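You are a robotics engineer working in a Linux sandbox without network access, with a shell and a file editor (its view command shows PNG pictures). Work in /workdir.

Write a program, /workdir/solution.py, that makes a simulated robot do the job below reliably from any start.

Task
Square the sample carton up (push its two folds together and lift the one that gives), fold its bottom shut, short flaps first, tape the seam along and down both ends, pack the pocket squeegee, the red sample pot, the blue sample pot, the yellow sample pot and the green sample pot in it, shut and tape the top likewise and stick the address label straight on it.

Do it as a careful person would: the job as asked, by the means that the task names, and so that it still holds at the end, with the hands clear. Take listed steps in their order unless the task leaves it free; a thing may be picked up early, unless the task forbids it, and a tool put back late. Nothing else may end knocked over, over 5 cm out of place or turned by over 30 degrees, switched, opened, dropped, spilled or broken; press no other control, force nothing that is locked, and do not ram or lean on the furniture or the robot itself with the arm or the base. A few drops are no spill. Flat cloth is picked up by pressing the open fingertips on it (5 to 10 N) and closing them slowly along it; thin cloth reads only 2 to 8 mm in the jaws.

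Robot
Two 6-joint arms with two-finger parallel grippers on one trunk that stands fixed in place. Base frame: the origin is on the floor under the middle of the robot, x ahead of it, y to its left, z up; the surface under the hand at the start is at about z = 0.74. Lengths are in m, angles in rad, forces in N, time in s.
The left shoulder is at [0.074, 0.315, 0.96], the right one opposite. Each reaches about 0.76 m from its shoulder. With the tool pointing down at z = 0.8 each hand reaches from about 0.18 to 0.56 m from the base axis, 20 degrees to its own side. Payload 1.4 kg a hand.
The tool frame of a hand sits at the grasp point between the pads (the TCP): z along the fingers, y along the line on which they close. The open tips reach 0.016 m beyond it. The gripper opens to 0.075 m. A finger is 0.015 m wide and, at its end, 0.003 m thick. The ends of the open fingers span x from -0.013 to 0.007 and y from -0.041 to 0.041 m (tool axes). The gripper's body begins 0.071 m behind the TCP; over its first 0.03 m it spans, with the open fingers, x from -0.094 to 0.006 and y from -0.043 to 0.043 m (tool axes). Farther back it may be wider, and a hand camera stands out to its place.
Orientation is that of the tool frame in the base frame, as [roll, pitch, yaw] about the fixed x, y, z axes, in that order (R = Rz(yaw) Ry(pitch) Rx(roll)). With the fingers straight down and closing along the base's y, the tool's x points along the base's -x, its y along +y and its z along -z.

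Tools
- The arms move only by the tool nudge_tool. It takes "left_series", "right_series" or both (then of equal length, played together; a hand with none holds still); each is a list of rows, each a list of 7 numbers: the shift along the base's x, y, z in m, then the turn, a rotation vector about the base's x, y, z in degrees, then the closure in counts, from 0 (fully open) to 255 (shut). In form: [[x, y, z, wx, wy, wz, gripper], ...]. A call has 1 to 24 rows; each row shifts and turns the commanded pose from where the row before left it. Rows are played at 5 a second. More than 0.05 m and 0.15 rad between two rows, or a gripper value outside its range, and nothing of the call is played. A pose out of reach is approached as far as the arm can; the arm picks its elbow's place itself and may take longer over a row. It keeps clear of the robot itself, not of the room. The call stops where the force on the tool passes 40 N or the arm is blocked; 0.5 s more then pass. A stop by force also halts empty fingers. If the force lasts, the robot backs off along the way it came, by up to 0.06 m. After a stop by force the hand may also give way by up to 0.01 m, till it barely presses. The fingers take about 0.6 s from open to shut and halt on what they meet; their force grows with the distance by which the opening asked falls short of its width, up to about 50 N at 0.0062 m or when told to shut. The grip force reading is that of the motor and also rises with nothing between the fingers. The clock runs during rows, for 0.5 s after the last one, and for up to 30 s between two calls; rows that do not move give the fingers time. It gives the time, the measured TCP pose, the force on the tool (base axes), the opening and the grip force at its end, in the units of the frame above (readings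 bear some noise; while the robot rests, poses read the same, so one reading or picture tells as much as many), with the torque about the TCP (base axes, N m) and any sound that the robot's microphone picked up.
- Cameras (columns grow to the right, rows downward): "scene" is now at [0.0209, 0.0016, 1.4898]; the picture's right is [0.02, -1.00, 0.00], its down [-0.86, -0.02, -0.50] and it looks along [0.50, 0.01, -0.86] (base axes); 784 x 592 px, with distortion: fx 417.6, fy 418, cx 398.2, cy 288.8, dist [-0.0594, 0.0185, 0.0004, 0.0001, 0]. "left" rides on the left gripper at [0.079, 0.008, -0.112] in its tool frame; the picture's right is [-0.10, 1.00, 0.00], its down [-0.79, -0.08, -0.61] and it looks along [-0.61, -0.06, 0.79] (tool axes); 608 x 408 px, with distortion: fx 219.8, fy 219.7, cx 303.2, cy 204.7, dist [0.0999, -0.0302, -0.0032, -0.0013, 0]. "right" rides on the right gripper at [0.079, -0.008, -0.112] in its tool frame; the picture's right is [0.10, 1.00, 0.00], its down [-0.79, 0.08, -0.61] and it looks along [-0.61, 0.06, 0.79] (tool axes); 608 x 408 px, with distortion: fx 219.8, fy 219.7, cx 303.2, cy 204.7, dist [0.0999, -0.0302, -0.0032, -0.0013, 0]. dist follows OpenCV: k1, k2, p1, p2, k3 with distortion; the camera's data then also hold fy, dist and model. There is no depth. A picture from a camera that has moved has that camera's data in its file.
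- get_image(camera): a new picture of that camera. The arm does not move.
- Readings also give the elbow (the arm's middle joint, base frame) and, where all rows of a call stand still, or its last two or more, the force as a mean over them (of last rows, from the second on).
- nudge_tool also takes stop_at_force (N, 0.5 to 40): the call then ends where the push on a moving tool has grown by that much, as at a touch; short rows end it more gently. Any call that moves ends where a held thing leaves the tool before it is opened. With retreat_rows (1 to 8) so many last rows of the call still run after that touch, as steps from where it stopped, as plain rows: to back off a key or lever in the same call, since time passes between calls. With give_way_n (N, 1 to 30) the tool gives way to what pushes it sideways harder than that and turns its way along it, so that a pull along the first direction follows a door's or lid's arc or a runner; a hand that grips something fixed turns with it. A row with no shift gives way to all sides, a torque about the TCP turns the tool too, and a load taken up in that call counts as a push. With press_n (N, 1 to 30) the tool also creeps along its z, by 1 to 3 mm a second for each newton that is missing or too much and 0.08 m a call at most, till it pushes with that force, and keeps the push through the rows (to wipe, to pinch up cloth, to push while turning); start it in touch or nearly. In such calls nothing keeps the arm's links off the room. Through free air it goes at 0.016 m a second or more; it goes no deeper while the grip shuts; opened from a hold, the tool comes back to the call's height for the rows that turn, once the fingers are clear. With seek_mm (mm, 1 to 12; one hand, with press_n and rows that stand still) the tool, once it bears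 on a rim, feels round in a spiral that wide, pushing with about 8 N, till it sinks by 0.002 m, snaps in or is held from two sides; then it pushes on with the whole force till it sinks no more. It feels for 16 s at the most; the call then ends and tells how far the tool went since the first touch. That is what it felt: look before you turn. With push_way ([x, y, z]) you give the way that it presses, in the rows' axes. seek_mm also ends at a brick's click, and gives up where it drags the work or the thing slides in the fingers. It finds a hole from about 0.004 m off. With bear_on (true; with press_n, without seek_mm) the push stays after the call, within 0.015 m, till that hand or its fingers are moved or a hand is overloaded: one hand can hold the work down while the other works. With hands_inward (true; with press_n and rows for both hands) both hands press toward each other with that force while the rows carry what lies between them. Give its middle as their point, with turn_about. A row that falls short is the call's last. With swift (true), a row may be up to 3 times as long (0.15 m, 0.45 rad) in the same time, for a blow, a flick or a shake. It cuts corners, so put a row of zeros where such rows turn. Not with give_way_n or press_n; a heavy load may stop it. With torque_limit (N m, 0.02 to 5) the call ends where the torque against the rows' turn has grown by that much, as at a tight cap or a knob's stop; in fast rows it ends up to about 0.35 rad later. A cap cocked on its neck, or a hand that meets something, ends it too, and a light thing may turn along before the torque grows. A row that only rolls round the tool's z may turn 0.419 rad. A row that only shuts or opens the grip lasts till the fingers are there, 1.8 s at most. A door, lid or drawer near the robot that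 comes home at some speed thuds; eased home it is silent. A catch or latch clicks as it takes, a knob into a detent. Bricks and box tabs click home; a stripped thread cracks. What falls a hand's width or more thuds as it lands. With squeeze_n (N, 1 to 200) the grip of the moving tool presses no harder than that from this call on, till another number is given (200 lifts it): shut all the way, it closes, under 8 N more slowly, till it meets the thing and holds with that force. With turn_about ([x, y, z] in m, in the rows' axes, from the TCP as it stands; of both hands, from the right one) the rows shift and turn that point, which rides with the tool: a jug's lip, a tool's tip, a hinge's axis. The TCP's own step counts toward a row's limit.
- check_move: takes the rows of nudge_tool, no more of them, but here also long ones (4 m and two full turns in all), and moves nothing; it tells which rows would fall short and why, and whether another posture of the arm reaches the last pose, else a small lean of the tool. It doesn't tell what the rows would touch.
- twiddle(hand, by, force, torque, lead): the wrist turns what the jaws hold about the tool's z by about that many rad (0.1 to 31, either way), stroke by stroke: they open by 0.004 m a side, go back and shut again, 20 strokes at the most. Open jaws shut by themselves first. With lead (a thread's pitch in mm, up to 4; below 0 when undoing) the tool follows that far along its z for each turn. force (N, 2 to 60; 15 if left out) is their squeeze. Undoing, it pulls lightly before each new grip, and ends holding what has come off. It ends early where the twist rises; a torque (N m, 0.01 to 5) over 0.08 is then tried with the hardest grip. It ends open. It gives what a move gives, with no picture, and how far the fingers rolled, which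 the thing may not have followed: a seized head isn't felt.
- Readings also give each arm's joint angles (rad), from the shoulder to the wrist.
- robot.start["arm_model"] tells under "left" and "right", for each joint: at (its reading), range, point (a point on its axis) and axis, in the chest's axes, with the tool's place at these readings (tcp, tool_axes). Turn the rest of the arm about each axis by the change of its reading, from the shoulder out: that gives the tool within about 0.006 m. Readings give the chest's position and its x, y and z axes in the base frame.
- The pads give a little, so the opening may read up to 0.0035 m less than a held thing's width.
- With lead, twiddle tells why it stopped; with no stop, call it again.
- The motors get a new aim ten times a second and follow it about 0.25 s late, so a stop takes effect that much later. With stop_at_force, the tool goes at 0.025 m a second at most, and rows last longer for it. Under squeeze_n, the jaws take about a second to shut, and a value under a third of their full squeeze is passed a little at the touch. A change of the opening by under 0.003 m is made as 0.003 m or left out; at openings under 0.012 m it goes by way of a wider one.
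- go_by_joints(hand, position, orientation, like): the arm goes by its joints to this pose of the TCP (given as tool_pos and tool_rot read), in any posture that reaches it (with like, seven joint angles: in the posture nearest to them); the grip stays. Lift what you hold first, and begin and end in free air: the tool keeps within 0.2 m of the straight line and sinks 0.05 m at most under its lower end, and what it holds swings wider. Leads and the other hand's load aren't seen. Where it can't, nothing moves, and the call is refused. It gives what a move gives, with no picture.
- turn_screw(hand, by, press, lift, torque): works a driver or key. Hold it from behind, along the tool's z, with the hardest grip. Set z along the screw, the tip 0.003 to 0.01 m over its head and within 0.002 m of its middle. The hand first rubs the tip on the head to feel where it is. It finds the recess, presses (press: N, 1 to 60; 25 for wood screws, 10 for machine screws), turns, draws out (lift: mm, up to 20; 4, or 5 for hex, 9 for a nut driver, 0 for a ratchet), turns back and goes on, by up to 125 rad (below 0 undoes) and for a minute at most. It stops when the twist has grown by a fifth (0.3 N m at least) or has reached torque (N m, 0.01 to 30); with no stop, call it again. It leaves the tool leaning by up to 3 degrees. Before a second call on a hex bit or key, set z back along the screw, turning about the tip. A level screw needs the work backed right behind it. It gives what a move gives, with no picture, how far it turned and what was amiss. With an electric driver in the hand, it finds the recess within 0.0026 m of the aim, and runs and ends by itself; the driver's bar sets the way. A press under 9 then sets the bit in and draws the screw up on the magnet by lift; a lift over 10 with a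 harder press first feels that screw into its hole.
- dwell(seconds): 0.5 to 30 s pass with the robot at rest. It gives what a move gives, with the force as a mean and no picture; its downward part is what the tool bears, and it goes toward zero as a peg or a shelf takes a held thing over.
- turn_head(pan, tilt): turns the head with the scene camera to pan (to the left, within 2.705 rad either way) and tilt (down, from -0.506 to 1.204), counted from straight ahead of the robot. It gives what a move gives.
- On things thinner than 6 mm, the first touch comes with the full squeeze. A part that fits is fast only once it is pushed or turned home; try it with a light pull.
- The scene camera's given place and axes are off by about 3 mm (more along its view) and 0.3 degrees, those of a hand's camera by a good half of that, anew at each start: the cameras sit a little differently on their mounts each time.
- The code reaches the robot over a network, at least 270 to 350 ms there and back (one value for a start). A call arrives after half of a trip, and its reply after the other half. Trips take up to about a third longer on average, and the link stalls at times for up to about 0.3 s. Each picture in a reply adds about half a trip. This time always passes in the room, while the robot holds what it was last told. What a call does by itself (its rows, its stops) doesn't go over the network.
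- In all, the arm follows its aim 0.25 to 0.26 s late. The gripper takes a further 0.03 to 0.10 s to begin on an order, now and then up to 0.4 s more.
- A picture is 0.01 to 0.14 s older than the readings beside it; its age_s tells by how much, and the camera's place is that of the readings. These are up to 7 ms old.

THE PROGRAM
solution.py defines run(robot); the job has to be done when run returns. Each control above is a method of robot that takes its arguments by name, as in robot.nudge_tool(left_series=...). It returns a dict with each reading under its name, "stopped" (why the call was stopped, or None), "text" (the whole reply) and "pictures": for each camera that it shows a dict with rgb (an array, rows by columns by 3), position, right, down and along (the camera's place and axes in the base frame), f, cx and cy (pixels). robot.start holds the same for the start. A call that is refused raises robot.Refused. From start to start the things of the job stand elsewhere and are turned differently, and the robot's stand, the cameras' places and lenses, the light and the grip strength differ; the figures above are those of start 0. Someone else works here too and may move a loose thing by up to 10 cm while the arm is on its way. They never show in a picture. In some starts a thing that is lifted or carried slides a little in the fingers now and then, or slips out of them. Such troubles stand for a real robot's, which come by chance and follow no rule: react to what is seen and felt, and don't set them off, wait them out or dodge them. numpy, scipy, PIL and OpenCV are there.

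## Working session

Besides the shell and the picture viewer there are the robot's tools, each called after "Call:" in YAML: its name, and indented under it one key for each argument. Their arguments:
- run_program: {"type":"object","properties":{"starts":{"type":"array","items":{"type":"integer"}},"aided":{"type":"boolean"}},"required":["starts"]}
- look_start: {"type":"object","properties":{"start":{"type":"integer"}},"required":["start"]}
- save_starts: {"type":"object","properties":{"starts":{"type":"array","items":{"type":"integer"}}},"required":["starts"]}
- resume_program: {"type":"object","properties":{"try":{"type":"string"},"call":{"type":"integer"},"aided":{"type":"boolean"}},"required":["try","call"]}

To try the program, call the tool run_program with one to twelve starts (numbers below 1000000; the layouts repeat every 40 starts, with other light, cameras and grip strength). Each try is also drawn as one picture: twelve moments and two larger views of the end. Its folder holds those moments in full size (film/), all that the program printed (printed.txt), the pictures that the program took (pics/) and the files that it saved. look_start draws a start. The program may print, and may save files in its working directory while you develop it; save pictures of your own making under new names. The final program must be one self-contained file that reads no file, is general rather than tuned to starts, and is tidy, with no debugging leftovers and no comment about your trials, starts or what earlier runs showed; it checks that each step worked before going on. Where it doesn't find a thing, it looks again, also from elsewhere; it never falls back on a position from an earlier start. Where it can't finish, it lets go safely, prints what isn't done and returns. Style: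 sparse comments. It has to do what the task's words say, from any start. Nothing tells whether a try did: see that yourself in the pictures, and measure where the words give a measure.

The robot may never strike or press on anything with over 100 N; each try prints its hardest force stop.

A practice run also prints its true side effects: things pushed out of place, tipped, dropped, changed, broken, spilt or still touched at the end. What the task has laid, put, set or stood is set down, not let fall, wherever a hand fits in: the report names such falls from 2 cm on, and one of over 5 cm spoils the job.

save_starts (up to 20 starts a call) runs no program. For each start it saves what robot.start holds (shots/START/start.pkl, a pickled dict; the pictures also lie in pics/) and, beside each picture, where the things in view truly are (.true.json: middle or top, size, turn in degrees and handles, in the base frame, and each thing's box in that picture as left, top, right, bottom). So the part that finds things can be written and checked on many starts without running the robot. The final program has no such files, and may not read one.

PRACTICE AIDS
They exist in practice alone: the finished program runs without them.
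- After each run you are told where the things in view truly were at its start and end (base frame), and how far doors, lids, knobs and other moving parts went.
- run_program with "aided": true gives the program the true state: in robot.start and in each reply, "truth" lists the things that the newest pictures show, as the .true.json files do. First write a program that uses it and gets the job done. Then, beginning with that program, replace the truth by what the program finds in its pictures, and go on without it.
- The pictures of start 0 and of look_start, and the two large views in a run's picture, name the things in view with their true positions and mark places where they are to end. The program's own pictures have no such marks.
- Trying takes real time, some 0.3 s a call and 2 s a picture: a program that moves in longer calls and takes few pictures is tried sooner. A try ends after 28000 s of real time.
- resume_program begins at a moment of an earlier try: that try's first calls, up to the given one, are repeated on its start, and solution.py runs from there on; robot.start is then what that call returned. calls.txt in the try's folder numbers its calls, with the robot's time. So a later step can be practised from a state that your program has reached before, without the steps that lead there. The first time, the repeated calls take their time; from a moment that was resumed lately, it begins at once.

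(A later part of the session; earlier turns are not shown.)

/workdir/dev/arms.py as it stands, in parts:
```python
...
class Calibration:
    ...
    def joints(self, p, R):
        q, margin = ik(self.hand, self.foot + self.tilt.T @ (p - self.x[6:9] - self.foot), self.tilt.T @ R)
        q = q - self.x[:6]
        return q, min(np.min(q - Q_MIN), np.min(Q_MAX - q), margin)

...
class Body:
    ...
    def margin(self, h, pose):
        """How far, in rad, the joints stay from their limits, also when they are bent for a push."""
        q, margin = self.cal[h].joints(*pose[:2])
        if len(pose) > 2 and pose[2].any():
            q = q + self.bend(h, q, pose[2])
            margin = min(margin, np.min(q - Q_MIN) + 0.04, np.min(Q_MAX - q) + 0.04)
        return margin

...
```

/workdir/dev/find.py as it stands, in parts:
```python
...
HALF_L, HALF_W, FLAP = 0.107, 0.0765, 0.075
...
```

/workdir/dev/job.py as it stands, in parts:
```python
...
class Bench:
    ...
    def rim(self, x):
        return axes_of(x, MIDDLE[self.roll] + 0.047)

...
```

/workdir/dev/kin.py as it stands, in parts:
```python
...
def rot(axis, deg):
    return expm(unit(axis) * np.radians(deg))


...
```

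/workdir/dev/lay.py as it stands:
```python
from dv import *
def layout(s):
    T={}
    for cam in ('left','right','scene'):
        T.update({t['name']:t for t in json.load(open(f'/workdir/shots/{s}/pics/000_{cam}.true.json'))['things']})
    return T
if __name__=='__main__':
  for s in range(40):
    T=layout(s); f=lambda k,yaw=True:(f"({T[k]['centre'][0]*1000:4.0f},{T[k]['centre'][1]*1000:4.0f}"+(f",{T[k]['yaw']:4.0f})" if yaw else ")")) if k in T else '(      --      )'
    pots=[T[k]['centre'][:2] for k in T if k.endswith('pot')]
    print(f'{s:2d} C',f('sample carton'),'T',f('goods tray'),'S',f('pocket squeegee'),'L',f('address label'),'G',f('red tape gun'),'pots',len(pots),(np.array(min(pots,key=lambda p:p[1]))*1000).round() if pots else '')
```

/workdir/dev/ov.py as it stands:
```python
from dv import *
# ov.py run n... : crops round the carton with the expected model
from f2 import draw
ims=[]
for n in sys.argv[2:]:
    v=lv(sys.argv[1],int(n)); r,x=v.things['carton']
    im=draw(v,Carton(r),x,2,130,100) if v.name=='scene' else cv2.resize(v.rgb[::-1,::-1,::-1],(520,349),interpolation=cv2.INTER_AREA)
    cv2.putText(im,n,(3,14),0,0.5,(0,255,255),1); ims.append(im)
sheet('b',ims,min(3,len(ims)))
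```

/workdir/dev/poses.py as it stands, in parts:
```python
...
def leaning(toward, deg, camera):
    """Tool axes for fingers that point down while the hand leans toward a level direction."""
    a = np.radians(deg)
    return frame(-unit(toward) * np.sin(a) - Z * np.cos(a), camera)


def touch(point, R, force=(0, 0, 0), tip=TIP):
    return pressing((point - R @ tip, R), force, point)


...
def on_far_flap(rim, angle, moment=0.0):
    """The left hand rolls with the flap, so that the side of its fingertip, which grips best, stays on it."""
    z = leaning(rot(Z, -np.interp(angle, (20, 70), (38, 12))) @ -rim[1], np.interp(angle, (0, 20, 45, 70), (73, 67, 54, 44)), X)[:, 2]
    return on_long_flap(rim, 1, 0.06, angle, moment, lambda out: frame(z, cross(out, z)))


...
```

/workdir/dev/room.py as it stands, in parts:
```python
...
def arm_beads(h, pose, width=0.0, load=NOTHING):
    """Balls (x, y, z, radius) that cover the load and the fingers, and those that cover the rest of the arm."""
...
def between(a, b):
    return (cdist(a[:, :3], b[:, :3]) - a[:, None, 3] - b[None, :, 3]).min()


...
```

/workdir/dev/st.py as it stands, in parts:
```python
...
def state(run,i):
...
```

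View /workdir/pics/b.png

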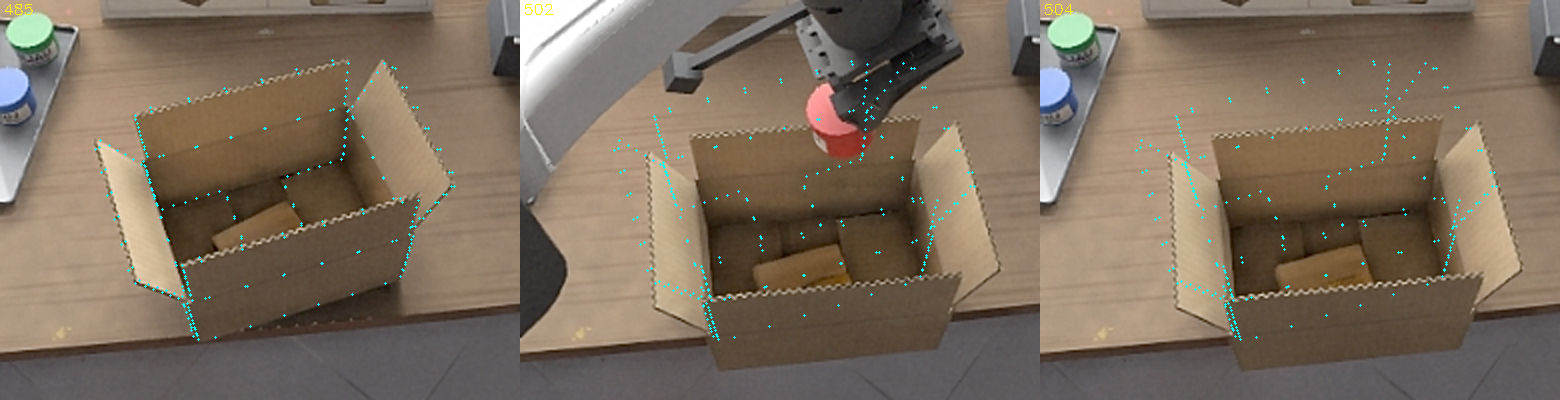

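```bash
cd /workdir/runs; ls -d 06[4-9]_* 070_* | wc -l; grep -l "held thing" 06[4-9]_*/log.txt 070*/log.txt; grep -E "still_there 0\.[0-6]" 06[4-9]_*/log.txt 070*/log.txt; for r in 068_* 070_*; do echo $r $(grep -h "hover" $r/log.txt | grep -v '!!' | sed 's/.*hover \(...\)[a-z]* .* err \[\([^ ]*\) \([^ ]*\).*/\1 \2,\3/' | tr '\n' ' '); done; sed -n '/^def ik/,/^$/p' ../dev/kin.py; grep -n "Q_M" ../dev/kin.py
```

```text
30
067_start8/log.txt
068_start1/log.txt
068_start12/log.txt
068_start13/log.txt
068_start2/log.txt
068_start25/log.txt
068_start33/log.txt
068_start5/log.txt
070_start44/log.txt
070_start49/log.txt
070_start57/log.txt
067_start8/log.txt:  #735 still_there 0.49
067_start8/log.txt:  #1033 still_there 0.67
070_start43/log.txt:  #677 still_there 0.61
070_start43/log.txt:  #682 still_there 0.63
070_start43/log.txt:  #687 still_there 0.63
070_start43/log.txt:  #692 still_there 0.64
070_start43/log.txt:  #723 still_there 0.62
070_start43/log.txt:  #728 still_there 0.67
070_start49/log.txt:  #502 still_there 0.11
070_start51/log.txt:  #431 still_there 0.11
068_start1
068_start12 gun -1,-3 squ -4,1 squ -2,2 red -3,1 blu -1,1 yel -0,2 gre 1,1 gun -1,-4
068_start13 gun -12,0 gun -11,1 squ -5,1 red -5,4 blu -3,5 yel -2,4 gre -0,4 gun -11,1
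068_start2 gun -4,-3 squ -1,3 red 1,-0 blu 1,2 yel -0,-2 gre -1,4 gun -4,-3
068_start25 gun -4,-1 squ -5,5 red -4,2 blu -4,0 yel -4,0 002_start1 004_start2 005_start1 005_start16 005_start5 006_start16 006_start5 007_start16 008_start16 009_start16 010_start16 011_start16 012_start16 013_start16 014_start16 015_start16 016_start16 017_start16 018_start16 019_start16 020_start16 021_start16 022_start16 023_start16 024_start16 025_start16 026_start16 027_start16 028_start16 029_start16 030_start16 031_start16 032_start16 033_start16 034_start16 035_start16 036_start16 037_start16 038_start16 039_start16 040_start16 041_start16 042_start16 043_start16 044_start16 045_start16 046_start16 047_start16 048_start16 049_start16 050_start16 051_start16 052_start16 053_start16 054_start16 055_start16 056_start16 057_start16 058_start16 059_start16 060_start16 061_start16 062_start16 063_start16 064_start16 065_start16 066_start16 067_start16 067_start2 067_start5 067_start8 068_start1 068_start12 068_start13 068_start2 068_start25 068_start33 068_start4 068_start5 069_start1 069_start13 069_start8 070_start40 070_start43 070_start44 070_start46 070_start47 070_start49 070_start50 070_start51 070_start53 070_start54 070_start55 070_start57 #643 TROUBLE the green is not where it was seen hover<pick<pack<attempt 002_start1 004_start2 005_start1 005_start16 005_start5 006_start16 006_start5 007_start16 008_start16 009_start16 010_start16 011_start16 012_start16 013_start16 014_start16 015_start16 016_start16 017_start16 018_start16 019_start16 020_start16 021_start16 022_start16 023_start16 024_start16 025_start16 026_start16 027_start16 028_start16 029_start16 030_start16 031_start16 032_start16 033_start16 034_start16 035_start16 036_start16 037_start16 038_start16 039_start16 040_start16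 041_start16 042_start16 043_start16 044_start16 045_start16 046_start16 047_start16 048_start16 049_start16 050_start16 051_start16 052_start16 053_start16 054_start16 055_start16 056_start16 057_start16 058_start16 059_start16 060_start16 061_start16 062_start16 063_start16 064_start16 065_start16 066_start16 067_start16 067_start2 067_start5 067_start8 068_start1 068_start12 068_start13 068_start2 068_start25 068_start33 068_start4 068_start5 069_start1 069_start13 069_start8 070_start40 070_start43 070_start44 070_start46 070_start47 070_start49 070_start50 070_start51 070_start53 070_start54 070_start55 070_start57 #667 TROUBLE the green is not where it was seen hover<pick<pack<attempt 002_start1 004_start2 005_start1 005_start16 005_start5 006_start16 006_start5 007_start16 008_start16 009_start16 010_start16 011_start16 012_start16 013_start16 014_start16 015_start16 016_start16 017_start16 018_start16 019_start16 020_start16 021_start16 022_start16 023_start16 024_start16 025_start16 026_start16 027_start16 028_start16 029_start16 030_start16 031_start16 032_start16 033_start16 034_start16 035_start16 036_start16 037_start16 038_start16 039_start16 040_start16 041_start16 042_start16 043_start16 044_start16 045_start16 046_start16 047_start16 048_start16 049_start16 050_start16 051_start16 052_start16 053_start16 054_start16 055_start16 056_start16 057_start16 058_start16 059_start16 060_start16 061_start16 062_start16 063_start16 064_start16 065_start16 066_start16 067_start16 067_start2 067_start5 067_start8 068_start1 068_start12 068_start13 068_start2 068_start25 068_start33 068_start4 068_start5 069_start1 069_start13 069_start8 070_start40 070_start43 070_start44 070_start46 070_start47 070_start49 070_start50 070_start51 070_start53 070_start54 070_start55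 070_start57 #691 TROUBLE the green is not where it was seen hover<pick<pack<attempt 002_start1 004_start2 005_start1 005_start16 005_start5 006_start16 006_start5 007_start16 008_start16 009_start16 010_start16 011_start16 012_start16 013_start16 014_start16 015_start16 016_start16 017_start16 018_start16 019_start16 020_start16 021_start16 022_start16 023_start16 024_start16 025_start16 026_start16 027_start16 028_start16 029_start16 030_start16 031_start16 032_start16 033_start16 034_start16 035_start16 036_start16 037_start16 038_start16 039_start16 040_start16 041_start16 042_start16 043_start16 044_start16 045_start16 046_start16 047_start16 048_start16 049_start16 050_start16 051_start16 052_start16 053_start16 054_start16 055_start16 056_start16 057_start16 058_start16 059_start16 060_start16 061_start16 062_start16 063_start16 064_start16 065_start16 066_start16 067_start16 067_start2 067_start5 067_start8 068_start1 068_start12 068_start13 068_start2 068_start25 068_start33 068_start4 068_start5 069_start1 069_start13 069_start8 070_start40 070_start43 070_start44 070_start46 070_start47 070_start49 070_start50 070_start51 070_start53 070_start54 070_start55 070_start57 #715 TROUBLE the green is not where it was seen hover<pick<pack<attempt pose = self.hover('left', name, grasp, 0.068) File "solution.py", line 1881, in hover
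068_start33 gun -7,1 gun -5,-1 squ -5,-0 red -5,1 blu -4,2 yel -4,3 gre -2,2
068_start4
068_start5 gun -0,-2 gun 1,-3 squ 8,1 squ -5,0 red 5,2 blu 3,2 yel -3,0 gre -3,1 gun 3,-1
070_start40
070_start43 gun 1,-0 squ 2,1 red -0,2 blu -0,1 yel 2,1 gre 3,2 gun 1,-1 gun 2,-1 gun 1,-1
070_start44 gun -3,1 gun -3,1 gun -2,1 squ -3,6 red -3,3 red -2,2 blu -3,2 yel -3,-0 gre -1,0 gun -2,1
070_start46
070_start47
070_start49 gun 4,1 gun -2,-1 squ -2,2 red 12,7
070_start50
070_start51 gun 1,-3 gun 1,-4 squ 1,-3 red 0,-1 blu 1,-1 yel 2,-2 gre 3,-2 gun 1,-4
070_start53 gun -10,0 squ -6,0 squ -5,2 red -4,1 blu -3,1 yel -2,2 gre -0,2 gun -11,-1
070_start54 gun -7,-0 squ -10,1 red -5,1 blu -5,1 yel -4,3 gre -2,2 gun -7,-1
070_start55 gun 1,2
070_start57 gun -5,-2 gun -6,-2 squ 17,-11 squ 7,-2 squ -2,-1 red 1,1 red -2,-2 blu -0,1 yel 1,-1 gre 0,1 gun -6,0 gun -5,0
def ik(hand, p, R):
    """Joint angles for a pose, and a measure of the reach that is left (below 0: too far)."""
    s = SIDE[hand]
    w = p - R @ WRIST_TO_TCP - vec(0.06, 0.3 * s, SHOULDER_Z)
    a1 = np.arctan2(w[1], w[0])
    M = _rz(-a1) @ R @ DOWN
    a5 = -np.arcsin(np.clip(M[1, 2], -1, 1))
    pitch = np.arctan2(M[0, 2], M[2, 2])
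    a6 = np.arctan2(M[1, 0], M[1, 1])
    r = np.hypot(w[0], w[1]) - 0.02 + 0.074 * np.sin(pitch)
    h = w[2] + 0.074 * np.cos(pitch)
    upper, fore, bend = 0.264, np.hypot(0.245, 0.06), np.arctan2(0.245, 0.06)
    d = np.hypot(r, h)
    c = np.clip((d * d - upper ** 2 - fore ** 2) / (2 * upper * fore), -1, 1)
    e = np.arccos(c)
    q2 = np.arctan2(r, h) - np.arctan2(fore * np.sin(e), upper + fore * c)
    q3 = e - bend + PI / 2
    q = vec(-s * a1, q2, q3, pitch - q2 - q3 + PI, s * a5 + PI / 2, s * a6)
    return q, 15 * (upper + fore - d)
15:Q_MIN = np.array([-2.583, -1.536, 0.035, -1.536, 0.035, -2.059])
16:Q_MAX = np.array([3.019, 2.059, 3.054, 1.536, 3.107, 2.059])
```

```bash
cd /workdir/dev; cat find.py
```

```text
POTS = {'red': 2, 'blue': 221, 'yellow': 52, 'green': 135}
HALF_L, HALF_W, FLAP = 0.107, 0.0765, 0.075
MIDDLE = {0: 0.0785, 90: 0.126, 180: 0.0785, 270: 0.0528}


def turns(axis, deg):
    return Rotation.from_rotvec(np.radians(np.reshape(deg, (-1, 1))) * axis).as_matrix()


def box_edges(half, least=0.02):
    steps, edges = np.linspace(-0.85, 0.85, 6), []
    for k in np.flatnonzero(2 * vec(*half) > least):
        for a, b in ((-1, -1), (-1, 1), (1, -1), (1, 1)):
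            edges.append(np.roll(np.c_[steps, np.full(6, a), np.full(6, b)], k, axis=1) * half)
    return np.array(edges)


def ring_edges(radius):
    a = np.linspace(0, 2 * PI, 48, endpoint=False).reshape(8, 6)
    return radius * np.stack([np.cos(a), np.sin(a), 0 * a], -1)


class Shape:
    """Boxes, upright drums and level rings that stand on the table at x, y and a turn in degrees; a fourth number raises them."""

    def __init__(self, boxes=(), drums=(), rings=()):
        self.centres = np.array([part[0] for part in (*boxes, *drums, *rings)], float)
        self.solids = [(vec(*half), 0.0) for _, half in boxes] + [(vec(r, r, h), r) for _, r, h in drums]
        self.edges = [box_edges(half) for _, half in boxes] + [np.zeros((0, 6, 3))] * len(drums) + [ring_edges(r) for _, r in rings]

    def local(self, x):
        return np.broadcast_to(self.centres, (len(x), *self.centres.shape)), np.broadcast_to(np.eye(3), (len(x), len(self.centres), 3, 3))

    def varied(self, x, changes):
        return x + changes

    def parts(self, x):
        (p, R), turn = self.local(x), turns(Z, x[:, 2])
        return np.c_[x[:, :2], TABLE + x[:, -1] * (x.shape[1] == 4)][:, None] + p @ turn.transpose(0, 2, 1), turn[:, None] @ R

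    def blocks(self, x):
        p, R = self.parts(np.array([x], float))
        return [(p[0, i], R[0, i], *solid) for i, solid in enumerate(self.solids)]

    def points(self, x, chosen=None):
        p, R = self.parts(x)
        local = np.concatenate(self.edges)
        part = np.concatenate([np.full(len(e), i) for i, e in enumerate(self.edges)])
        if chosen is not None:
            local, part = local[chosen], part[chosen]
        return p[:, part, None] + local @ R[:, part].transpose(0, 1, 3, 2)


class Carton(Shape):
    """The carton rolled forward by 0 (top flaps away), 90 (bottom up), 180 or 270 degrees (top up).
    After x, y and turn come the angle of its walls and the folds of the near, right, far and left flap at its open end."""

    def __init__(self, roll):
        self.roll = roll
        self.solids = [(vec(*half), 0.0) for w, h, f in 2 * [(0.105, 0.0505, 0.1005), (0.075, 0.0465, 0.071)]
                       for half in ((w, h, 0.002), (f, FLAP / 2, 0.002), (f, FLAP / 2, 0.002))]
        self.edges = [box_edges(half) for half, _ in self.solids]

    def varied(self, x, changes):
        """The upper wall of the lying tube, which shows best, stays put while the others lean."""
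        y = x + changes
        if not self.roll:
            y[:, :2] += 0.075 * (np.cos(np.radians(x[..., 3])) - np.cos(np.radians(y[:, 3])))[:, None] * turns(Z, y[:, 2])[:, :2, 0]
        return y

    def local(self, x):
        n, shear = len(x), x[:, 3]
        p, R, corner = [], [], np.zeros((n, 3))
        for i in range(4):
            wall = turns(-Y, i // 2 * 180 + i % 2 * shear)
            w, h, _ = self.solids[3 * i][0]
            middle = corner + wall @ vec(w, 0, -0.0017)
            corner = corner + wall @ vec(2 * w, 0, 0)
            p.append(middle), R.append(wall)
            for end in (-1, 1):
                shut = end == -1 and self.roll > 90
                fold = np.full(n, 90.0) if shut else x[:, 4 + (i if self.roll < 270 else (2 - i) % 4)] * ((end == -1) == (self.roll <= 90))
                flap = wall @ turns(X, end * fold)
                p.append(middle + wall @ vec(0, end * h, 0) + flap @ vec(0, end * FLAP / 2, 0)), R.append(flap)
        p, R = np.stack(p, 1), np.stack(R, 1)
        p = p - p[:, ::3].mean(1, keepdims=True)
        roll = rot(-X, self.roll)
        height = MIDDLE[self.roll] if self.roll else 0.0037 + 0.075 * np.sin(np.radians(shear))[:, None, None]
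        return p @ roll.T + height * Z, roll @ R


MOUTH = Carton(0)
MOUTH.edges = [e[(e[:, :, 1] < -0.036).all(1) & (i % 3 == 1)] for i, e in enumerate(MOUTH.edges)]
POT = Shape(drums=[((0, 0, 0.025), 0.027, 0.0208)], rings=[((0, 0, 0.046), 0.027)])
SQUEEGEE = Shape([((0, 0.011, 0.015), (0.045, 0.016, 0.011)), ((0, -0.016, 0.015), (0.045, 0.011, 0.003))])
TRAY = Shape([((0, 0, 0.011), (0.085, 0.125, 0.001))])
FEEDER = Shape([((0, 0.026, 0.037), (0.06, 0.059, 0.037)), ((0, 0, 0.075), (0.038, 0.057, 0.0003))])
GUN = Shape([((-0.092, -0.017, 0.027), (0.062, 0.012, 0.014))], [((0.036, 0.009, 0.027), 0.053, 0.0265), ((0.128, -0.04, 0.027), 0.026, 0.0265)],
            [((0.036, 0.009, 0.055), 0.037), ((0.036, 0.009, 0.054), 0.053)])


def in_sight(view, points, blocks):
    seen = (points - view.p) @ view.R[:, 2] > 0.03
    for centre, R, half, rounding in blocks:
        start, d = (points - centre) @ R, (view.p - points) @ R + 1e-9
        t = np.stack([(s * np.maximum(half - 0.0004 - vec(0.2, 0.2, 0) * rounding, 1e-4) - start) / d for s in (-1, 1)])
        seen &= (t.min(0).max(-1) > t.max(0).min(-1)) | (t.max(0).min(-1) < 0)
    return seen


def slopes(view, blur):
    """Gradients of the colours, relative to the brightness around; none on the robot or where the backdrop has the same."""
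    if view.free is None:
        view.free = 1 - robot_mask(view).astype(np.float32)
    if blur not in view.slopes:
        picture = view.rgb.astype(np.float32)
        scale = blur * view.free / (cv2.GaussianBlur(picture.mean(2), (0, 0), 3 * blur + 2) + 20)
        smooth = cv2.GaussianBlur(picture, (0, 0), blur)
        found = [g * scale[..., None] for g in np.gradient(smooth, axis=(1, 0))]
        if view.backdrop:
            middle = vec(0.5, -0.1, TABLE)
            shift = np.c_[np.eye(2), view.project(middle) - view.backdrop.project(middle)]
            fresh = [g - cv2.warpAffine(old, shift, (view.w, view.h)) for g, old in zip(found, slopes(view.backdrop, blur))]
            before, after = (cv2.GaussianBlur((gx * gx + gy * gy).sum(2), (0, 0), blur)[..., None] for gx, gy in (found, fresh))
            found = [np.where(after < before, new, g) for g, new in zip(found, fresh)]
        view.slopes[blur] = found
    return view.slopes[blur]


def backdrop(view, flat):
    """The picture with the flat carton blanked out."""
    view.free = 1 - robot_mask(view).astype(np.float32)
    hull = cv2.convexHull(view.project(Carton(0).points(flat[None]).reshape(-1, 3)).astype(np.int32))
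    cv2.polylines(view.free, [hull], True, 0, 15)
    cv2.fillConvexPoly(view.free, hull, 0)
    view.slopes = {}
    return view


def edge_strength(view, points, seen, blur):
    px = view.project(points).astype(np.float32)
    t = np.gradient(px, axis=-2)
    t *= seen[..., None] / (np.linalg.norm(t, axis=-1, keepdims=True) + 1e-6)
    flat = px.reshape(len(px), -1, 2)
    gx, gy = (cv2.remap(g, flat, None, cv2.INTER_LINEAR).reshape(*px.shape[:-1], 3) for g in slopes(view, blur))
    return np.linalg.norm((gx * t[..., 1:] - gy * t[..., :1]).sum(-2), axis=-1) / np.maximum(seen.sum(-1), 1)


def fit(view, shape, guess, span, others=(), count=1200):
    """The shape's numbers within span of the guess that best explain the picture's edges, and the share found."""
    rng, best, span = np.random.default_rng(0), vec(*guess), vec(*span)
    x = shape.varied(best, span * rng.uniform(-1, 1, (count, len(span))))
    spread = span * 1.5 / count ** (1 / max(3, np.count_nonzero(span)))
    for _ in range(9):
        points = shape.points(best[None])[0]
        seen = in_sight(view, points, shape.blocks(best) + list(others))
        chosen = seen.sum(1) > 2
        if not chosen.any():
            return best, 0.0
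        px = view.project(points[chosen])
        pixels = np.linalg.norm(view.project(shape.points(best[None] + spread * (np.arange(len(span)) < 3), chosen)[0]) - px, axis=-1).mean()
        blur = min((0.8, 1.3, 2.0, 3.0, 4.5), key=lambda b: abs(b - 0.6 * pixels))
        weight = seen[chosen].mean(1) * np.sqrt(np.linalg.norm(px[:, 0] - px[:, -1], axis=1))
        strength = np.concatenate([edge_strength(view, shape.points(part, chosen), seen[chosen], blur) for part in np.array_split(x, len(x) // 1200 + 1)])
        order = np.argsort(-(np.log1p(strength / 0.05) @ weight))
        best, found = x[order[0]], np.tanh(strength[order[0]] / 0.05)
        changed = (rng.random((400, len(span))) < 0.7) & (np.arange(400) % 20 > 0)[:, None]
        x = shape.varied(np.repeat(x[order[:20]], 20, axis=0), spread * rng.normal(size=changed.shape) * changed)
        spread = spread * 0.68
    free = view.sample(shape.points(best[None], chosen)[0], view.free).mean(1)
    return best, float(found @ weight / max(free @ weight, 0.5 * weight.sum()))


def edge_pixels(view, shape, x, others):
    points, lines = shape.points(x[None])[0], np.zeros((view.h, view.w), np.uint8)
    for px, seen in zip(np.round(8 * view.project(points)).astype(np.int32), in_sight(view, points, shape.blocks(x) + others)):
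        if seen.sum() > 1:
            cv2.polylines(lines, [px[seen]], False, 1, 2, shift=3)
    return lines > 0


def ridges(view):
    """The pixels of a picture's thin edges, how clear they are, and twice the angle of their normals."""
    gx, gy = slopes(view, 0.8)
    size, tensor = np.sqrt((gx * gx + gy * gy).sum(2)), ((2 * gx * gy).sum(2), (gx * gx - gy * gy).sum(2))
    thin = cv2.Canny(*((3000 * size * f(np.arctan2(*tensor) / 2)).astype(np.int16) for f in (np.cos, np.sin)), 60, 60, L2gradient=True) > 0
    twice = np.arctan2(*(cv2.GaussianBlur(t, (0, 0), 1.5)[thin] for t in tensor))
    return np.argwhere(thin)[:, ::-1], np.clip(25 * size[thin] - 0.5, 0, 1), twice


def explained(view, shape, x, others):
    """How much of the picture's edges lies on the shape's, less a share for the length of these."""
    (pixels, weight, twice), points = ridges(view), shape.points(x[None])[0]
    on = np.zeros(len(pixels), bool)
    for px, seen in zip(view.project(points), in_sight(view, points, shape.blocks(x) + others)):
        if seen.sum() > 1:
            a, b = px[seen][[0, -1]]
            angle = np.arctan2(*(b - a)[::-1])
            near = (abs((pixels - (a + b) / 2) @ _rz(angle)[:2, :2]) < (np.linalg.norm(b - a) / 2, 2)).all(1)
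            on |= near & (np.cos(twice - 2 * angle) < -0.85)
    return weight[on].sum() - 0.027 * (edge_pixels(view, shape, x, others) * view.free).sum()


def still_there(before, view, shape, x):
    """The share of a shape's edges in an earlier picture that shows again where the robot does not hide it."""
    old, new = np.array(slopes(before, 1.3)), np.array(slopes(view, 1.3))
    lines = edge_pixels(before, shape, x, []) & (view.free > 0)
    return (old * new)[:, lines].sum() / ((old * old)[:, lines].sum() + 1e-9)


def top_view(view, z, cell=0.002):
    """Points of a level plane, with the hue, saturation and value seen there."""
    grid = np.stack(np.meshgrid(np.arange(0.1, 0.9, cell), np.arange(-0.85, 0.7, cell), [z], indexing='ij'), -1)[:, :, 0]
    slopes(view, 1.3)
    colour = view.sample(grid, cv2.GaussianBlur(view.rgb, (0, 0), 0.8) * view.free[..., None] / 255)
    colour *= ((grid - view.p) @ view.R[:, 2] > 0.45 * np.linalg.norm(grid - view.p, axis=-1))[..., None]
    return (grid, *cv2.split(cv2.cvtColor(colour, cv2.COLOR_RGB2HSV)))


def patches(grid, mask, least):
    """The points of each connected patch of at least that many cells, the largest first."""
    count, label, stats, _ = cv2.connectedComponentsWithStats(cv2.morphologyEx(mask.astype(np.uint8), cv2.MORPH_OPEN, np.ones((3, 3))))
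    return [grid[label == i][:, :2] for i in np.argsort(-stats[:, 4]) if i and stats[i, 4] >= least]


def near_hue(hue, middle, within):
    return abs((hue - middle + 180) % 360 - 180) < within


def heading(d):
    return np.degrees(np.arctan2(d[1], d[0]))


def long_way(points):
    return np.linalg.eigh(np.cov(points.T))[1][:, 1]


def surest(fits, least):
    x, share = max(fits, key=lambda f: f[1], default=(None, 0))
    return x if share > least else None


def find_pot(view, colour, avoid=lambda p: False):
    grid, hue, sat, val = top_view(view, TABLE + 0.046)
    if colour == 'yellow':
        mask = near_hue(hue, 54, 12) & (sat > np.where(val > 0.93, 0.2, 0.42))
    else:
        mask = near_hue(hue, POTS[colour], 12 if colour == 'red' else 24) & (sat > np.where(val > 0.85, 0.13, 0.28))
    mask &= (val > 0.2) & (grid[..., 1] > -0.22)
    lid, fits = mask | (val > 0.96), []
    for patch in patches(grid, mask, 90):
        if np.ptp(patch @ long_way(patch)) < 0.11 and not avoid(patch.mean(0)):
            ahead = unit(patch.mean(0) - view.p[:2])
            for beyond, span in ((0, 0.034), (0.004, 0.008), (0.016, 0.008)):
                x, share = fit(view, POT, (*patch.mean(0) + beyond * ahead, 0), (span, span, 0), count=600)
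                away = np.linalg.norm(grid[..., :2] - x[:2], axis=-1)
                fits.append((x, share * lid[away < 0.024].mean() ** 2 * min(1.0, mask[away < 0.045].sum() / 150)))
    return surest(fits, 0.55)


def find_squeegee(view, pots=(), avoid=lambda p: False):
    """Looks for the yellow blade; where glare bleaches it, for the outline."""
    grid, hue, sat, val = top_view(view, TABLE + 0.018)
    yellow, others = near_hue(hue, 48, 13) & (val > 0.35), [b for x in pots for b in POT.blocks(x)]

    def strips(*masks):
        for patch in (patch for mask in masks for patch in patches(grid, mask & (grid[..., 1] > -0.22), 200)):
            d = long_way(patch)
            length, width = np.ptp(patch @ d), np.ptp(patch @ vec(-d[1], d[0]))
            if 0.06 < length < 0.11 and width < 0.7 * length:
                yield from ((*patch.mean(0) + 0.011 * s * vec(-d[1], d[0]), heading(s * d)) for s in (-1, 1))

    def judged(guess):
        x, share = fit(view, SQUEEGEE, guess, (0.016, 0.016, 9), others, 500)
        tops = (view.sample(c + np.linspace(-0.03, 0.03, 7)[None, :, None] * R[:, 0] + half[2] * Z) for c, R, half, _ in SQUEEGEE.blocks(x))
        wood, blade = (cv2.cvtColor(top / np.float32(255), cv2.COLOR_RGB2HSV)[0].mean(0) for top in tops)
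        if blade[1] > wood[1] + 0.08 and wood[2] > 0.7 * blade[2] and near_hue(wood[0], 40, 22) and near_hue(blade[0], 52, 15):
            return x, share
        return x, (share - 0.24) * (min(wood[2], blade[2]) > 0.93)
    beside_pots = [(*np.mean(pots, 0)[:2] - 0.12 * rot(Z, turn)[:2, 1], turn) for turn in range(0, 360, 12) if pots]
    for guesses in (strips(*(yellow & (sat > level) for level in (0.36, 0.5, 0.62))), strips(yellow & (sat > 0.1) & (val > 0.93), val > 0.97), beside_pots):
        x = surest([judged(guess) for guess in guesses if not avoid(guess[:2])], 0.5)
        if x is not None:
            return x
    return None


def find_label(view):
    grid, hue, sat, val = top_view(view, TABLE + 0.075)
    ground = cv2.morphologyEx(val, cv2.MORPH_OPEN, np.ones((61, 61)))
    mask = cv2.morphologyEx(((sat < 0.2) & (val > 1.7 * ground + 0.1)).astype(np.uint8), cv2.MORPH_CLOSE, np.ones((7, 7)))
    fits = []
    for patch in patches(grid, mask * (grid[..., 1] < -0.2), 1100):
        middle, size, turn = cv2.minAreaRect(patch.astype(np.float32))
        if 0.055 < min(size) < 0.11 and 0.08 < max(size) < 0.15:
            fits.append(fit(view, FEEDER, (*middle, (turn + 90 * (size[0] > size[1])) % 180 - 180), (0.012, 0.012, 6), count=500))
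    return surest(fits, 0.6)


def find_gun(view):
    grid, hue, sat, val = top_view(view, TABLE + 0.04)
    red = patches(grid, near_hue(hue, 2, 12) & (sat > 0.45) & (val > 0.1) & (grid[..., 1] < -0.2), 250)
    fits = []
    for handle in red:
        d = long_way(handle)
        for hub in red:
            way = hub.mean(0) - handle.mean(0)
            if np.ptp(handle @ d) > 0.08 and 0.09 < abs(way @ d) < 0.18 and np.ptp(hub @ long_way(hub)) < 0.095:
                yaw = heading(d * np.sign(way @ d))
                guess = 0.5 * (hub.mean(0) + handle.mean(0)) + (rot(Z, yaw) @ vec(0.028, 0.004, 0))[:2]
                fits.append(fit(view, GUN, (*guess, yaw), (0.025, 0.025, 10)))
    return surest(fits, 0.6)


def find_tray(view, squeegee, pots):
    middle, turn = np.mean([x[:2] for x in (squeegee, *pots)], axis=0), squeegee[2]
    others = [b for x in pots for b in POT.blocks(x)]
    return surest([fit(view, TRAY, (*middle, turn), (0.035, 0.035, 12), others)], 0.4)


def find_poster(view):
    """The two ends of the poster's foot."""
    grid, hue, sat, val = top_view(view, TABLE + 0.004)
    pale = cv2.morphologyEx(((sat < 0.2) & (val > 0.27)).astype(np.uint8), cv2.MORPH_CLOSE, np.ones((5, 5)))
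    found = patches(grid, pale * (grid[..., 0] > 0.45) * (abs(grid[..., 1] + 0.13) < 0.37), 4000)
    if not found:
        return None
    foot = np.array([found[0][found[0][:, 1] == y].min(0) for y in np.unique(found[0][:, 1])])
    lines = [np.polyfit(foot[[i, i + 30], 1], foot[[i, i + 30], 0], 1) for i in range(len(foot) - 30)]
    on = max((abs(np.polyval(l, foot[:, 1]) - foot[:, 0]) < 0.004 for l in lines if abs(l[0]) < 0.6), key=np.sum, default=np.zeros(1))
    if on.sum() < 90:
        return None
    ends = foot[on, 1][[0, -1]]
    return np.c_[np.polyval(np.polyfit(foot[on, 1], foot[on, 0], 1), ends), ends]


def find_table_edge(view):
    """The least x at which the table is seen to be."""
    grid, hue, sat, val = top_view(view, TABLE)
    wood = (near_hue(hue, 30, 14) & (sat > 0.22))[:, abs(grid[0, :, 1]) < 0.35]
    share = wood.sum(1) / np.maximum((val > 0)[:, abs(grid[0, :, 1]) < 0.35].sum(1), 60)
    return grid[np.argmax(np.convolve(share > 0.55, np.ones(12), 'valid') == 12), 0, 0]


def taped_share(view, a, b, across):
    """How much of a line on the carton differs in colour from the card beside it, without being a dark gap."""
    colours = np.log(cv2.GaussianBlur(view.rgb.astype(np.float32), (0, 0), 0.8) + 10)
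    strip, card = (view.sample(np.linspace(a, b, 10)[:, None] + np.outer(offsets, across), colours).mean(1) for offsets in ((-0.012, 0, 0.012), (-0.045, 0.045)))
    d = strip - card
    return np.mean((np.linalg.norm(d, axis=1) > 0.07) & ((d.mean(1) > -0.12) | (d[:, 0] - d[:, 2] > 0.2)))


def paper_share(view, middle, along, across):
    """How much of a rectangle with these half sides shows white paper."""
    steps = np.linspace(-1, 1, 11)
    colour = view.sample(middle + steps[:, None, None] * along + steps[:, None] * across, cv2.dilate(view.rgb, np.ones((3, 3))))
    _, sat, val = cv2.split(cv2.cvtColor(colour / np.float32(255), cv2.COLOR_RGB2HSV))
    return np.mean((sat < 0.2) & (val > 0.45))
```

```bash
cd /workdir/runs; set -f; for s in 44 57; do grep -B2 -A5 "held thing" 070_start$s/log.txt | cut -c1-170; echo; done; grep -A3 -B3 "#431 still" 070_start51/log.txt | cut -c1-150; echo; grep -A12 -B3 "#677 still" 070_start43/log.txt | cut -c1-150; cd ../dev; python3 ov.py 070_start43 674 677
```

```text
  arranged [431 -130 -52.0] need 16 stand 23 clamp 16
  #334 hover gun [383 -619 10.6] err [-3 1 -0.4] [1.05]
  #336 nudge_tool ['stopped in row 6 (right hand): the held thing left the tool; the commanded pose is now the measured one']
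  ** #336 TROUBLE an arm was stopped play<move<rise<take_gun<tape<attempt
  #351 see_carton [431 -130 -52.2 91.5 61 88 53 88] 0.70  | T Fb=53 rb=91
  arranged [431 -130 -52.2] need 15 stand 23 clamp 12
  search gun [360 -662 15.8] err [-0 2 1.8]
  #374 hover gun [357 -663 13.8] err [-3 1 -0.2] [1.05]
--
  grip red [-10.   0.   6.] room 18
  #646 hover red [468 181 0.0] err [-3 3 -0.0] [1.0]
  #648 nudge_tool ['stopped in row 3 (left hand): the held thing left the tool; the commanded pose is now the measured one']
  ** #648 TROUBLE an arm was stopped play<move<rise<pick<pack<attempt
  #654 see_carton [290 -6 -76.9 88.0 0 -28 0 -24] 0.78  | T lt=-24 rt=-22
  arranged [290 -6 -76.9] need 41 stand 13 clamp 23
  search red [464 180 0.0] err [-0 0 -0.0]
  grip red [-10.   0.   6.] room 19

  !! #439 descend<hover<pick left margin 0.02 at 0/3 j3
  #444 hover squeegee [707 410 134.6] err [17 -11 0.6] [0.87]
  #446 nudge_tool ['stopped in row 4 (left hand): the held thing left the tool; the commanded pose is now the measured one']
  ** #446 TROUBLE an arm was stopped play<move<rise<pick<pack<attempt
  #452 see_carton [383 -26 -77.5 87.6 0 -24 0 -26] 0.75  | T lt=-26 rt=-20
  arranged [383 -26 -77.5] need 14 stand 25 clamp 28
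  search squeegee [684 418 133.6] err [0 -3 -0.4]
  grip squeegee [-31.   4.  49.] room 6
--
  arranged [426 -104 -55.2] need 14 stand 25 clamp 15
  #745 hover gun [502 -471 29.2] err [-6 0 0.2] [1.02]
  #747 nudge_tool ['stopped in row 5 (right hand): the held thing left the tool; the commanded pose is now the measured one']
  ** #747 TROUBLE an arm was stopped play<move<rise<take_gun<tape<attempt
  #762 see_carton [426 -104 -55.1 87.6 56 88 53 88] 0.88  | T [ 426 -103  792] -143.0 bt=52 bw=92 rt=89 rw=88
  arranged [426 -104 -55.1] need 14 stand 25 clamp 15
  !! #767 descend<hover<lift_gun right margin -0.03 at 0/3 j6
  !! #768 descend<hover<lift_gun right margin -0.03 at 0/1 j6

  search squeegee [344 225 -27.6] err [1 -3 -0.6]
  grip squeegee [-29.   2.   7.] room 6
  #426 hover squeegee [344 225 -27.5] err [1 -3 -0.5] [1.01]
  #431 still_there 0.11
  #431 lower_in failed
  #433 see_carton [391 -58 -81.5 88.0 0 -25 0 -28] 0.76  | T rt=-23 rw=87
  #450 see_carton [390 -59 -81.7 88.0 0 -25 0 -28] 0.75  | T rt=-23 rw=87

  arranged [426 -106 -54.6] need 17 stand 25 clamp 14
  #671 hover gun [496 -576 23.1] err [1 -1 0.1] [1.01]
  #674 see_carton [426 -106 -54.6 87.8 55 88 54 88] 0.86  | T rt=89 rw=88
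  #677 still_there 0.61
  #679 see_carton [426 -106 -54.6 87.8 55 88 54 88] 0.86  | T rt=89 rw=88
  #682 still_there 0.63
  #684 see_carton [426 -106 -54.6 87.8 55 88 54 88] 0.86  | T rt=89 rw=88
  #687 still_there 0.63
  #689 see_carton [426 -106 -54.6 87.8 55 88 54 88] 0.84  | T rt=89 rw=88
  #692 still_there 0.64
  #694 see_carton [426 -106 -54.6 87.8 55 88 54 88] 0.86  | T rt=89 rw=88
  ** #694 TROUBLE the carton does not stay in its place begin<hold_seam<tape<attempt
  #708 see_carton [426 -106 -54.6 87.8 54 88 53 88] 0.84  | T [ 425 -106  792] -142.4 bt=52 bw=92 rt=89 rw=88
  arranged [426 -106 -54.6] need 17 stand 25 clamp 14
  #717 hover gun [502 -577 22.5] err [2 -1 0.5] [1.02]
  #720 see_carton [426 -106 -54.6 87.8 54 88 53 88] 0.84  | T rt=89 rw=88
```

View /workdir/pics/b.png

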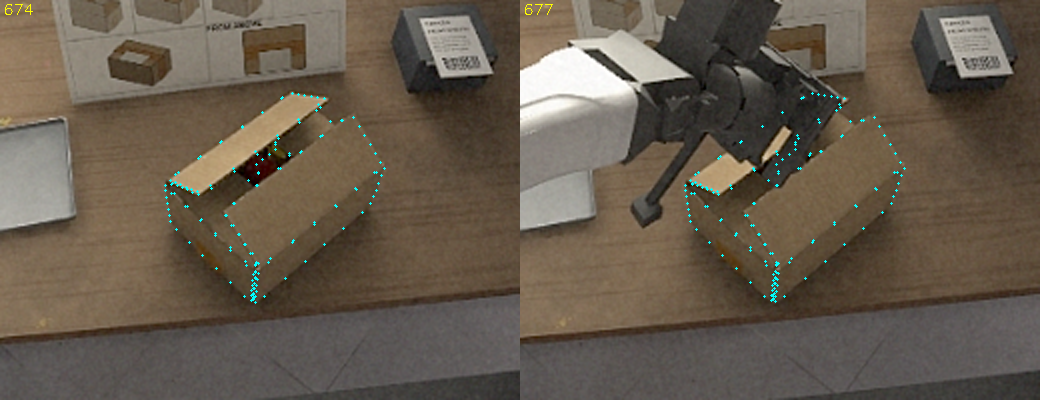

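```bash
cd /workdir/dev; cat st.py; cat p1.py; cat > x3.py <<'E'
from st import *
job = state('070_start50', 4)
def hold(rim, along, lean, cam, z, tilt=0, down=0., away=0.):
    c,u,w = rim
    return touch(c + along*u - HALF_W*w + z*Z, rot(u, tilt) @ leaning(u, lean, cam*u), away*w - down*Z)
for spot in ((.407,-.134,-55),(.43,-.1,-53),(.39,-.177,-52),(.38,-.05,-60)):
    x = np.r_[spot, 90, 0, 88, 0, 88]; rim = job.rim(x)
    print(spot)
    for cam in (1,-1):
        for lean in (0,15,30,45):
            p = hold(rim,.08,lean,cam,.02,0,6,5)
            gaps = [between(*(np.concatenate(arm_beads(h, q)) for h,q in (('left',on_far_flap(rim,a)),('right',p)))) for a in (-22,20,45,70,88)]
            q = job.body.cal['right'].joints(*p[:2])[0]
            print('  cam',cam,'lean',lean,'margin %.2f'%job.body.margin('right',p), q[3:].round(2), 'gaps', (np.array(gaps)*1000).round())
E
./r x3.py
```

```text
from p1 import *
def state(run,i):
    j=Job(FakeRobot()); b=j.body
    d,cal,n,truth,more,things,room=pickle.load(open(glob.glob(f'/workdir/runs/{run}*/state_{i}.pkl')[0],'rb'))
    bd=more.pop('backdrops'); j.__dict__.update(more)
    for p in bd: v=View.__new__(View); v.__dict__.update(bd[p]); j.backdrops[p]=v
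    j.room.edge=room['edge']; j.room.fixed=j.room.fixed[:2]+room['fixed'][2:]
    b.cal={h:Calibration(h,x) for h,x in cal.items()}
    j.things.update({k:(SHAPES[k] if r is None else Carton(r),x) for k,(r,x) in things.items()}); j.truth=truth
    return j
def why(j,h,pose,width=0.,load=NOTHING):
    balls=np.concatenate(arm_beads(h,pose,width,load)); out={'joint':.1*j.body.margin(h,pose)}
    for name,bl in [('slab',j.room.fixed[:2]),('poster',j.room.fixed[2:])]+[(k,s.blocks(x)) for k,(s,x) in j.things.items() if k!='carton']:
        if bl:
            B=Blocks(bl); c=B.clearance(balls)
            if c<.03: out[f'{name}{int(np.argmin([B.clearance(b[None]) for b in balls]))-len(balls)}']=c
    return ' '.join(f'{k}:{v*1000:.0f}' for k,v in out.items() if v<.03)
from dv import *
from lay import layout
F4=pickle.load(open('f4.pkl','rb'))
class FakeRobot:
    Refused=Exception
    start={f'{h}_{k}':v for h in SIDE for k,v in (('tool_pos',PARK[h][0]),('tool_rot',Rotation.from_matrix(PARK[h][1]).as_euler('xyz')),('gripper_width',0.))}
def world(s):
    T=layout(s); j=Job(FakeRobot()); X_=lambda k:vec(*T[k]['centre'][:2],T[k]['yaw'])
    po,e,fl=F4[s]; q=X_('pocket squeegee'); L=X_('address label')
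    j.things['squeegee']=SQUEEGEE,q; j.things['feeder']=BERTH,L
    j.things['tray']=RIM,vec(*q[:2]+.078*rot(Z,q[2]-3)[:2,1],q[2]-3)
    for c in POTS:
        if c+' sample pot' in T: j.things[c]=POT,X_(c+' sample pot')
    j.things['gun']=GUN,X_('red tape gun') if 'red tape gun' in T else vec(L[0]-.1,L[1]-.165,5); j.gun_home=j.things['gun'][1]
    c=X_('sample carton') if 'sample carton' in T else fl[0]*(1,1,57.3)
    j.things['carton']=Carton(0),flat_carton(c/(1,1,57.3)); j.room.edge=e
    if po is None or po[1,1]-po[0,1]<.39: x=e+.41 if e>.22 else min(L[0]+.1,.6); po=np.array([[x,c[1]-.29],[x,c[1]+.13]])
    j.room.add_poster(po); j.foot=po.mean(0)
    return j
if __name__=='__main__':
  for s in map(int,sys.argv[1:]) if sys.argv[1:] else range(40):
    j=world(s); out=f'{s:2d} e{j.room.edge*1000:.0f} p{j.foot[0]*1000:.0f}'; t0=time.time()
    j.carry=j.slide=lambda spot:j.expect(spot)
    def stage(tag,need,usual):
        global out
        j.arrange(need,usual,tag!="pk"); x=j.carton
        out+=f' |{tag} {x[0]*1000:.0f},{x[1]*1000:.0f},{x[2]:.0f}:{min(need(x),j.standing_room(j.roll,x,tag!="pk"),j.clamp_pitch(j.roll,x)[0] if x[3]>45 else 1)*1000:.0f}'
    stage('sq',j.squaring_room,(.38,-.12,-95))
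    j.expect((.41,-.06,-90),90,90); stage('tp',j.taping_room,TAPING)
    j.expect((.41,-.06,-90),270,90); stage('pk',j.packing_room,(.38,-.025,-76)); stage('tp',j.taping_room,TAPING)
    j.expect(short=90,long=90); j.grip_for_label=j.label_grip(j.things['feeder'][1]); stage('lb',j.labelling_room,(.41,-.06,-90))
    print(out,f'{j.grip_for_label[0]*1000:.0f}',j.grip_for_label[1:],f'{time.time()-t0:.0f}s',flush=True)
(0.407, -0.134, -55)
  cam 1 lean 0 margin 0.10 [ 1.19  1.58 -1.96] gaps [125.  59.  13. -15. -13.]
  cam 1 lean 15 margin -0.05 [ 1.35  1.34 -2.11] gaps [142.  95.  39.  -4.  17.]
  cam 1 lean 30 margin -0.22 [ 1.55  1.14 -2.28] gaps [151. 103.  62.  18.  48.]
  cam 1 lean 45 margin -0.42 [ 1.79  0.99 -2.48] gaps [156. 115.  82.  48.  69.]
  cam -1 lean 0 margin 0.31 [1.22 1.58 0.96] gaps [147. 102.  45.  17.  23.]
  cam -1 lean 15 margin 0.16 [1.37 1.37 0.84] gaps [151. 109.  60.  26.  42.]
  cam -1 lean 30 margin -0.02 [1.55 1.19 0.71] gaps [157. 117.  86.  46.  65.]
  cam -1 lean 45 margin -0.23 [1.76 1.05 0.55] gaps [163. 127. 104.  75.  72.]
(0.43, -0.1, -53)
  cam 1 lean 0 margin 0.13 [ 1.22  1.58 -1.92] gaps [124.  57.  11. -15. -13.]
  cam 1 lean 15 margin -0.00 [ 1.38  1.34 -2.06] gaps [140.  95.  39.  -4.  17.]
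  cam 1 lean 30 margin -0.17 [ 1.59  1.13 -2.23] gaps [151. 103.  62.  18.  48.]
  cam 1 lean 45 margin -0.37 [ 1.84  0.96 -2.43] gaps [156. 115.  82.  48.  69.]
  cam -1 lean 0 margin 0.26 [1.27 1.58 1.01] gaps [147. 102.  45.  17.  23.]
  cam -1 lean 15 margin 0.11 [1.43 1.36 0.9 ] gaps [151. 109.  60.  26.  44.]
  cam -1 lean 30 margin -0.08 [1.62 1.17 0.76] gaps [157. 117.  86.  46.  67.]
  cam -1 lean 45 margin -0.32 [1.85 1.02 0.61] gaps [163. 127. 104.  75.  72.]
(0.39, -0.177, -52)
  cam 1 lean 0 margin -0.08 [ 1.18  1.58 -2.14] gaps [132.  72.  25. -15. -13.]
  cam 1 lean 15 margin -0.23 [ 1.37  1.37 -2.29] gaps [147.  95.  39.  -4.  17.]
  cam 1 lean 30 margin -0.40 [ 1.6   1.2  -2.46] gaps [151. 103.  62.  18.  48.]
  cam 1 lean 45 margin -0.58 [ 1.86  1.08 -2.64] gaps [156. 115.  82.  48.  69.]
  cam -1 lean 0 margin 0.32 [1.21 1.58 0.79] gaps [147. 102.  45.  17.  23.]
  cam -1 lean 15 margin 0.13 [1.4  1.4  0.68] gaps [151. 109.  60.  26.  36.]
  cam -1 lean 30 margin -0.08 [1.61 1.25 0.56] gaps [157. 117.  86.  46.  61.]
  cam -1 lean 45 margin -0.31 [1.84 1.14 0.42] gaps [163. 127. 104.  75.  72.]
(0.38, -0.05, -60)
  cam 1 lean 0 margin 0.34 [ 1.2   1.58 -1.58] gaps [117.  40.  -3. -29. -23.]
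  cam 1 lean 15 margin 0.30 [ 1.24  1.32 -1.73] gaps [131.  80.  35.  -4.  17.]
  cam 1 lean 30 margin 0.15 [ 1.33  1.07 -1.91] gaps [145. 103.  62.  18.  48.]
  cam 1 lean 45 margin -0.06 [ 1.48  0.85 -2.12] gaps [156. 115.  82.  48.  69.]
  cam -1 lean 0 margin 0.34 [1.2  1.58 1.31] gaps [146. 102.  45.  17.  23.]
  cam -1 lean 15 margin 0.30 [1.24 1.33 1.17] gaps [151. 109.  60.  26.  46.]
  cam -1 lean 30 margin 0.22 [1.31 1.1  1.02] gaps [157. 117.  86.  46.  72.]
  cam -1 lean 45 margin 0.10 [1.43 0.91 0.84] gaps [163. 127. 104.  75.  72.]
```

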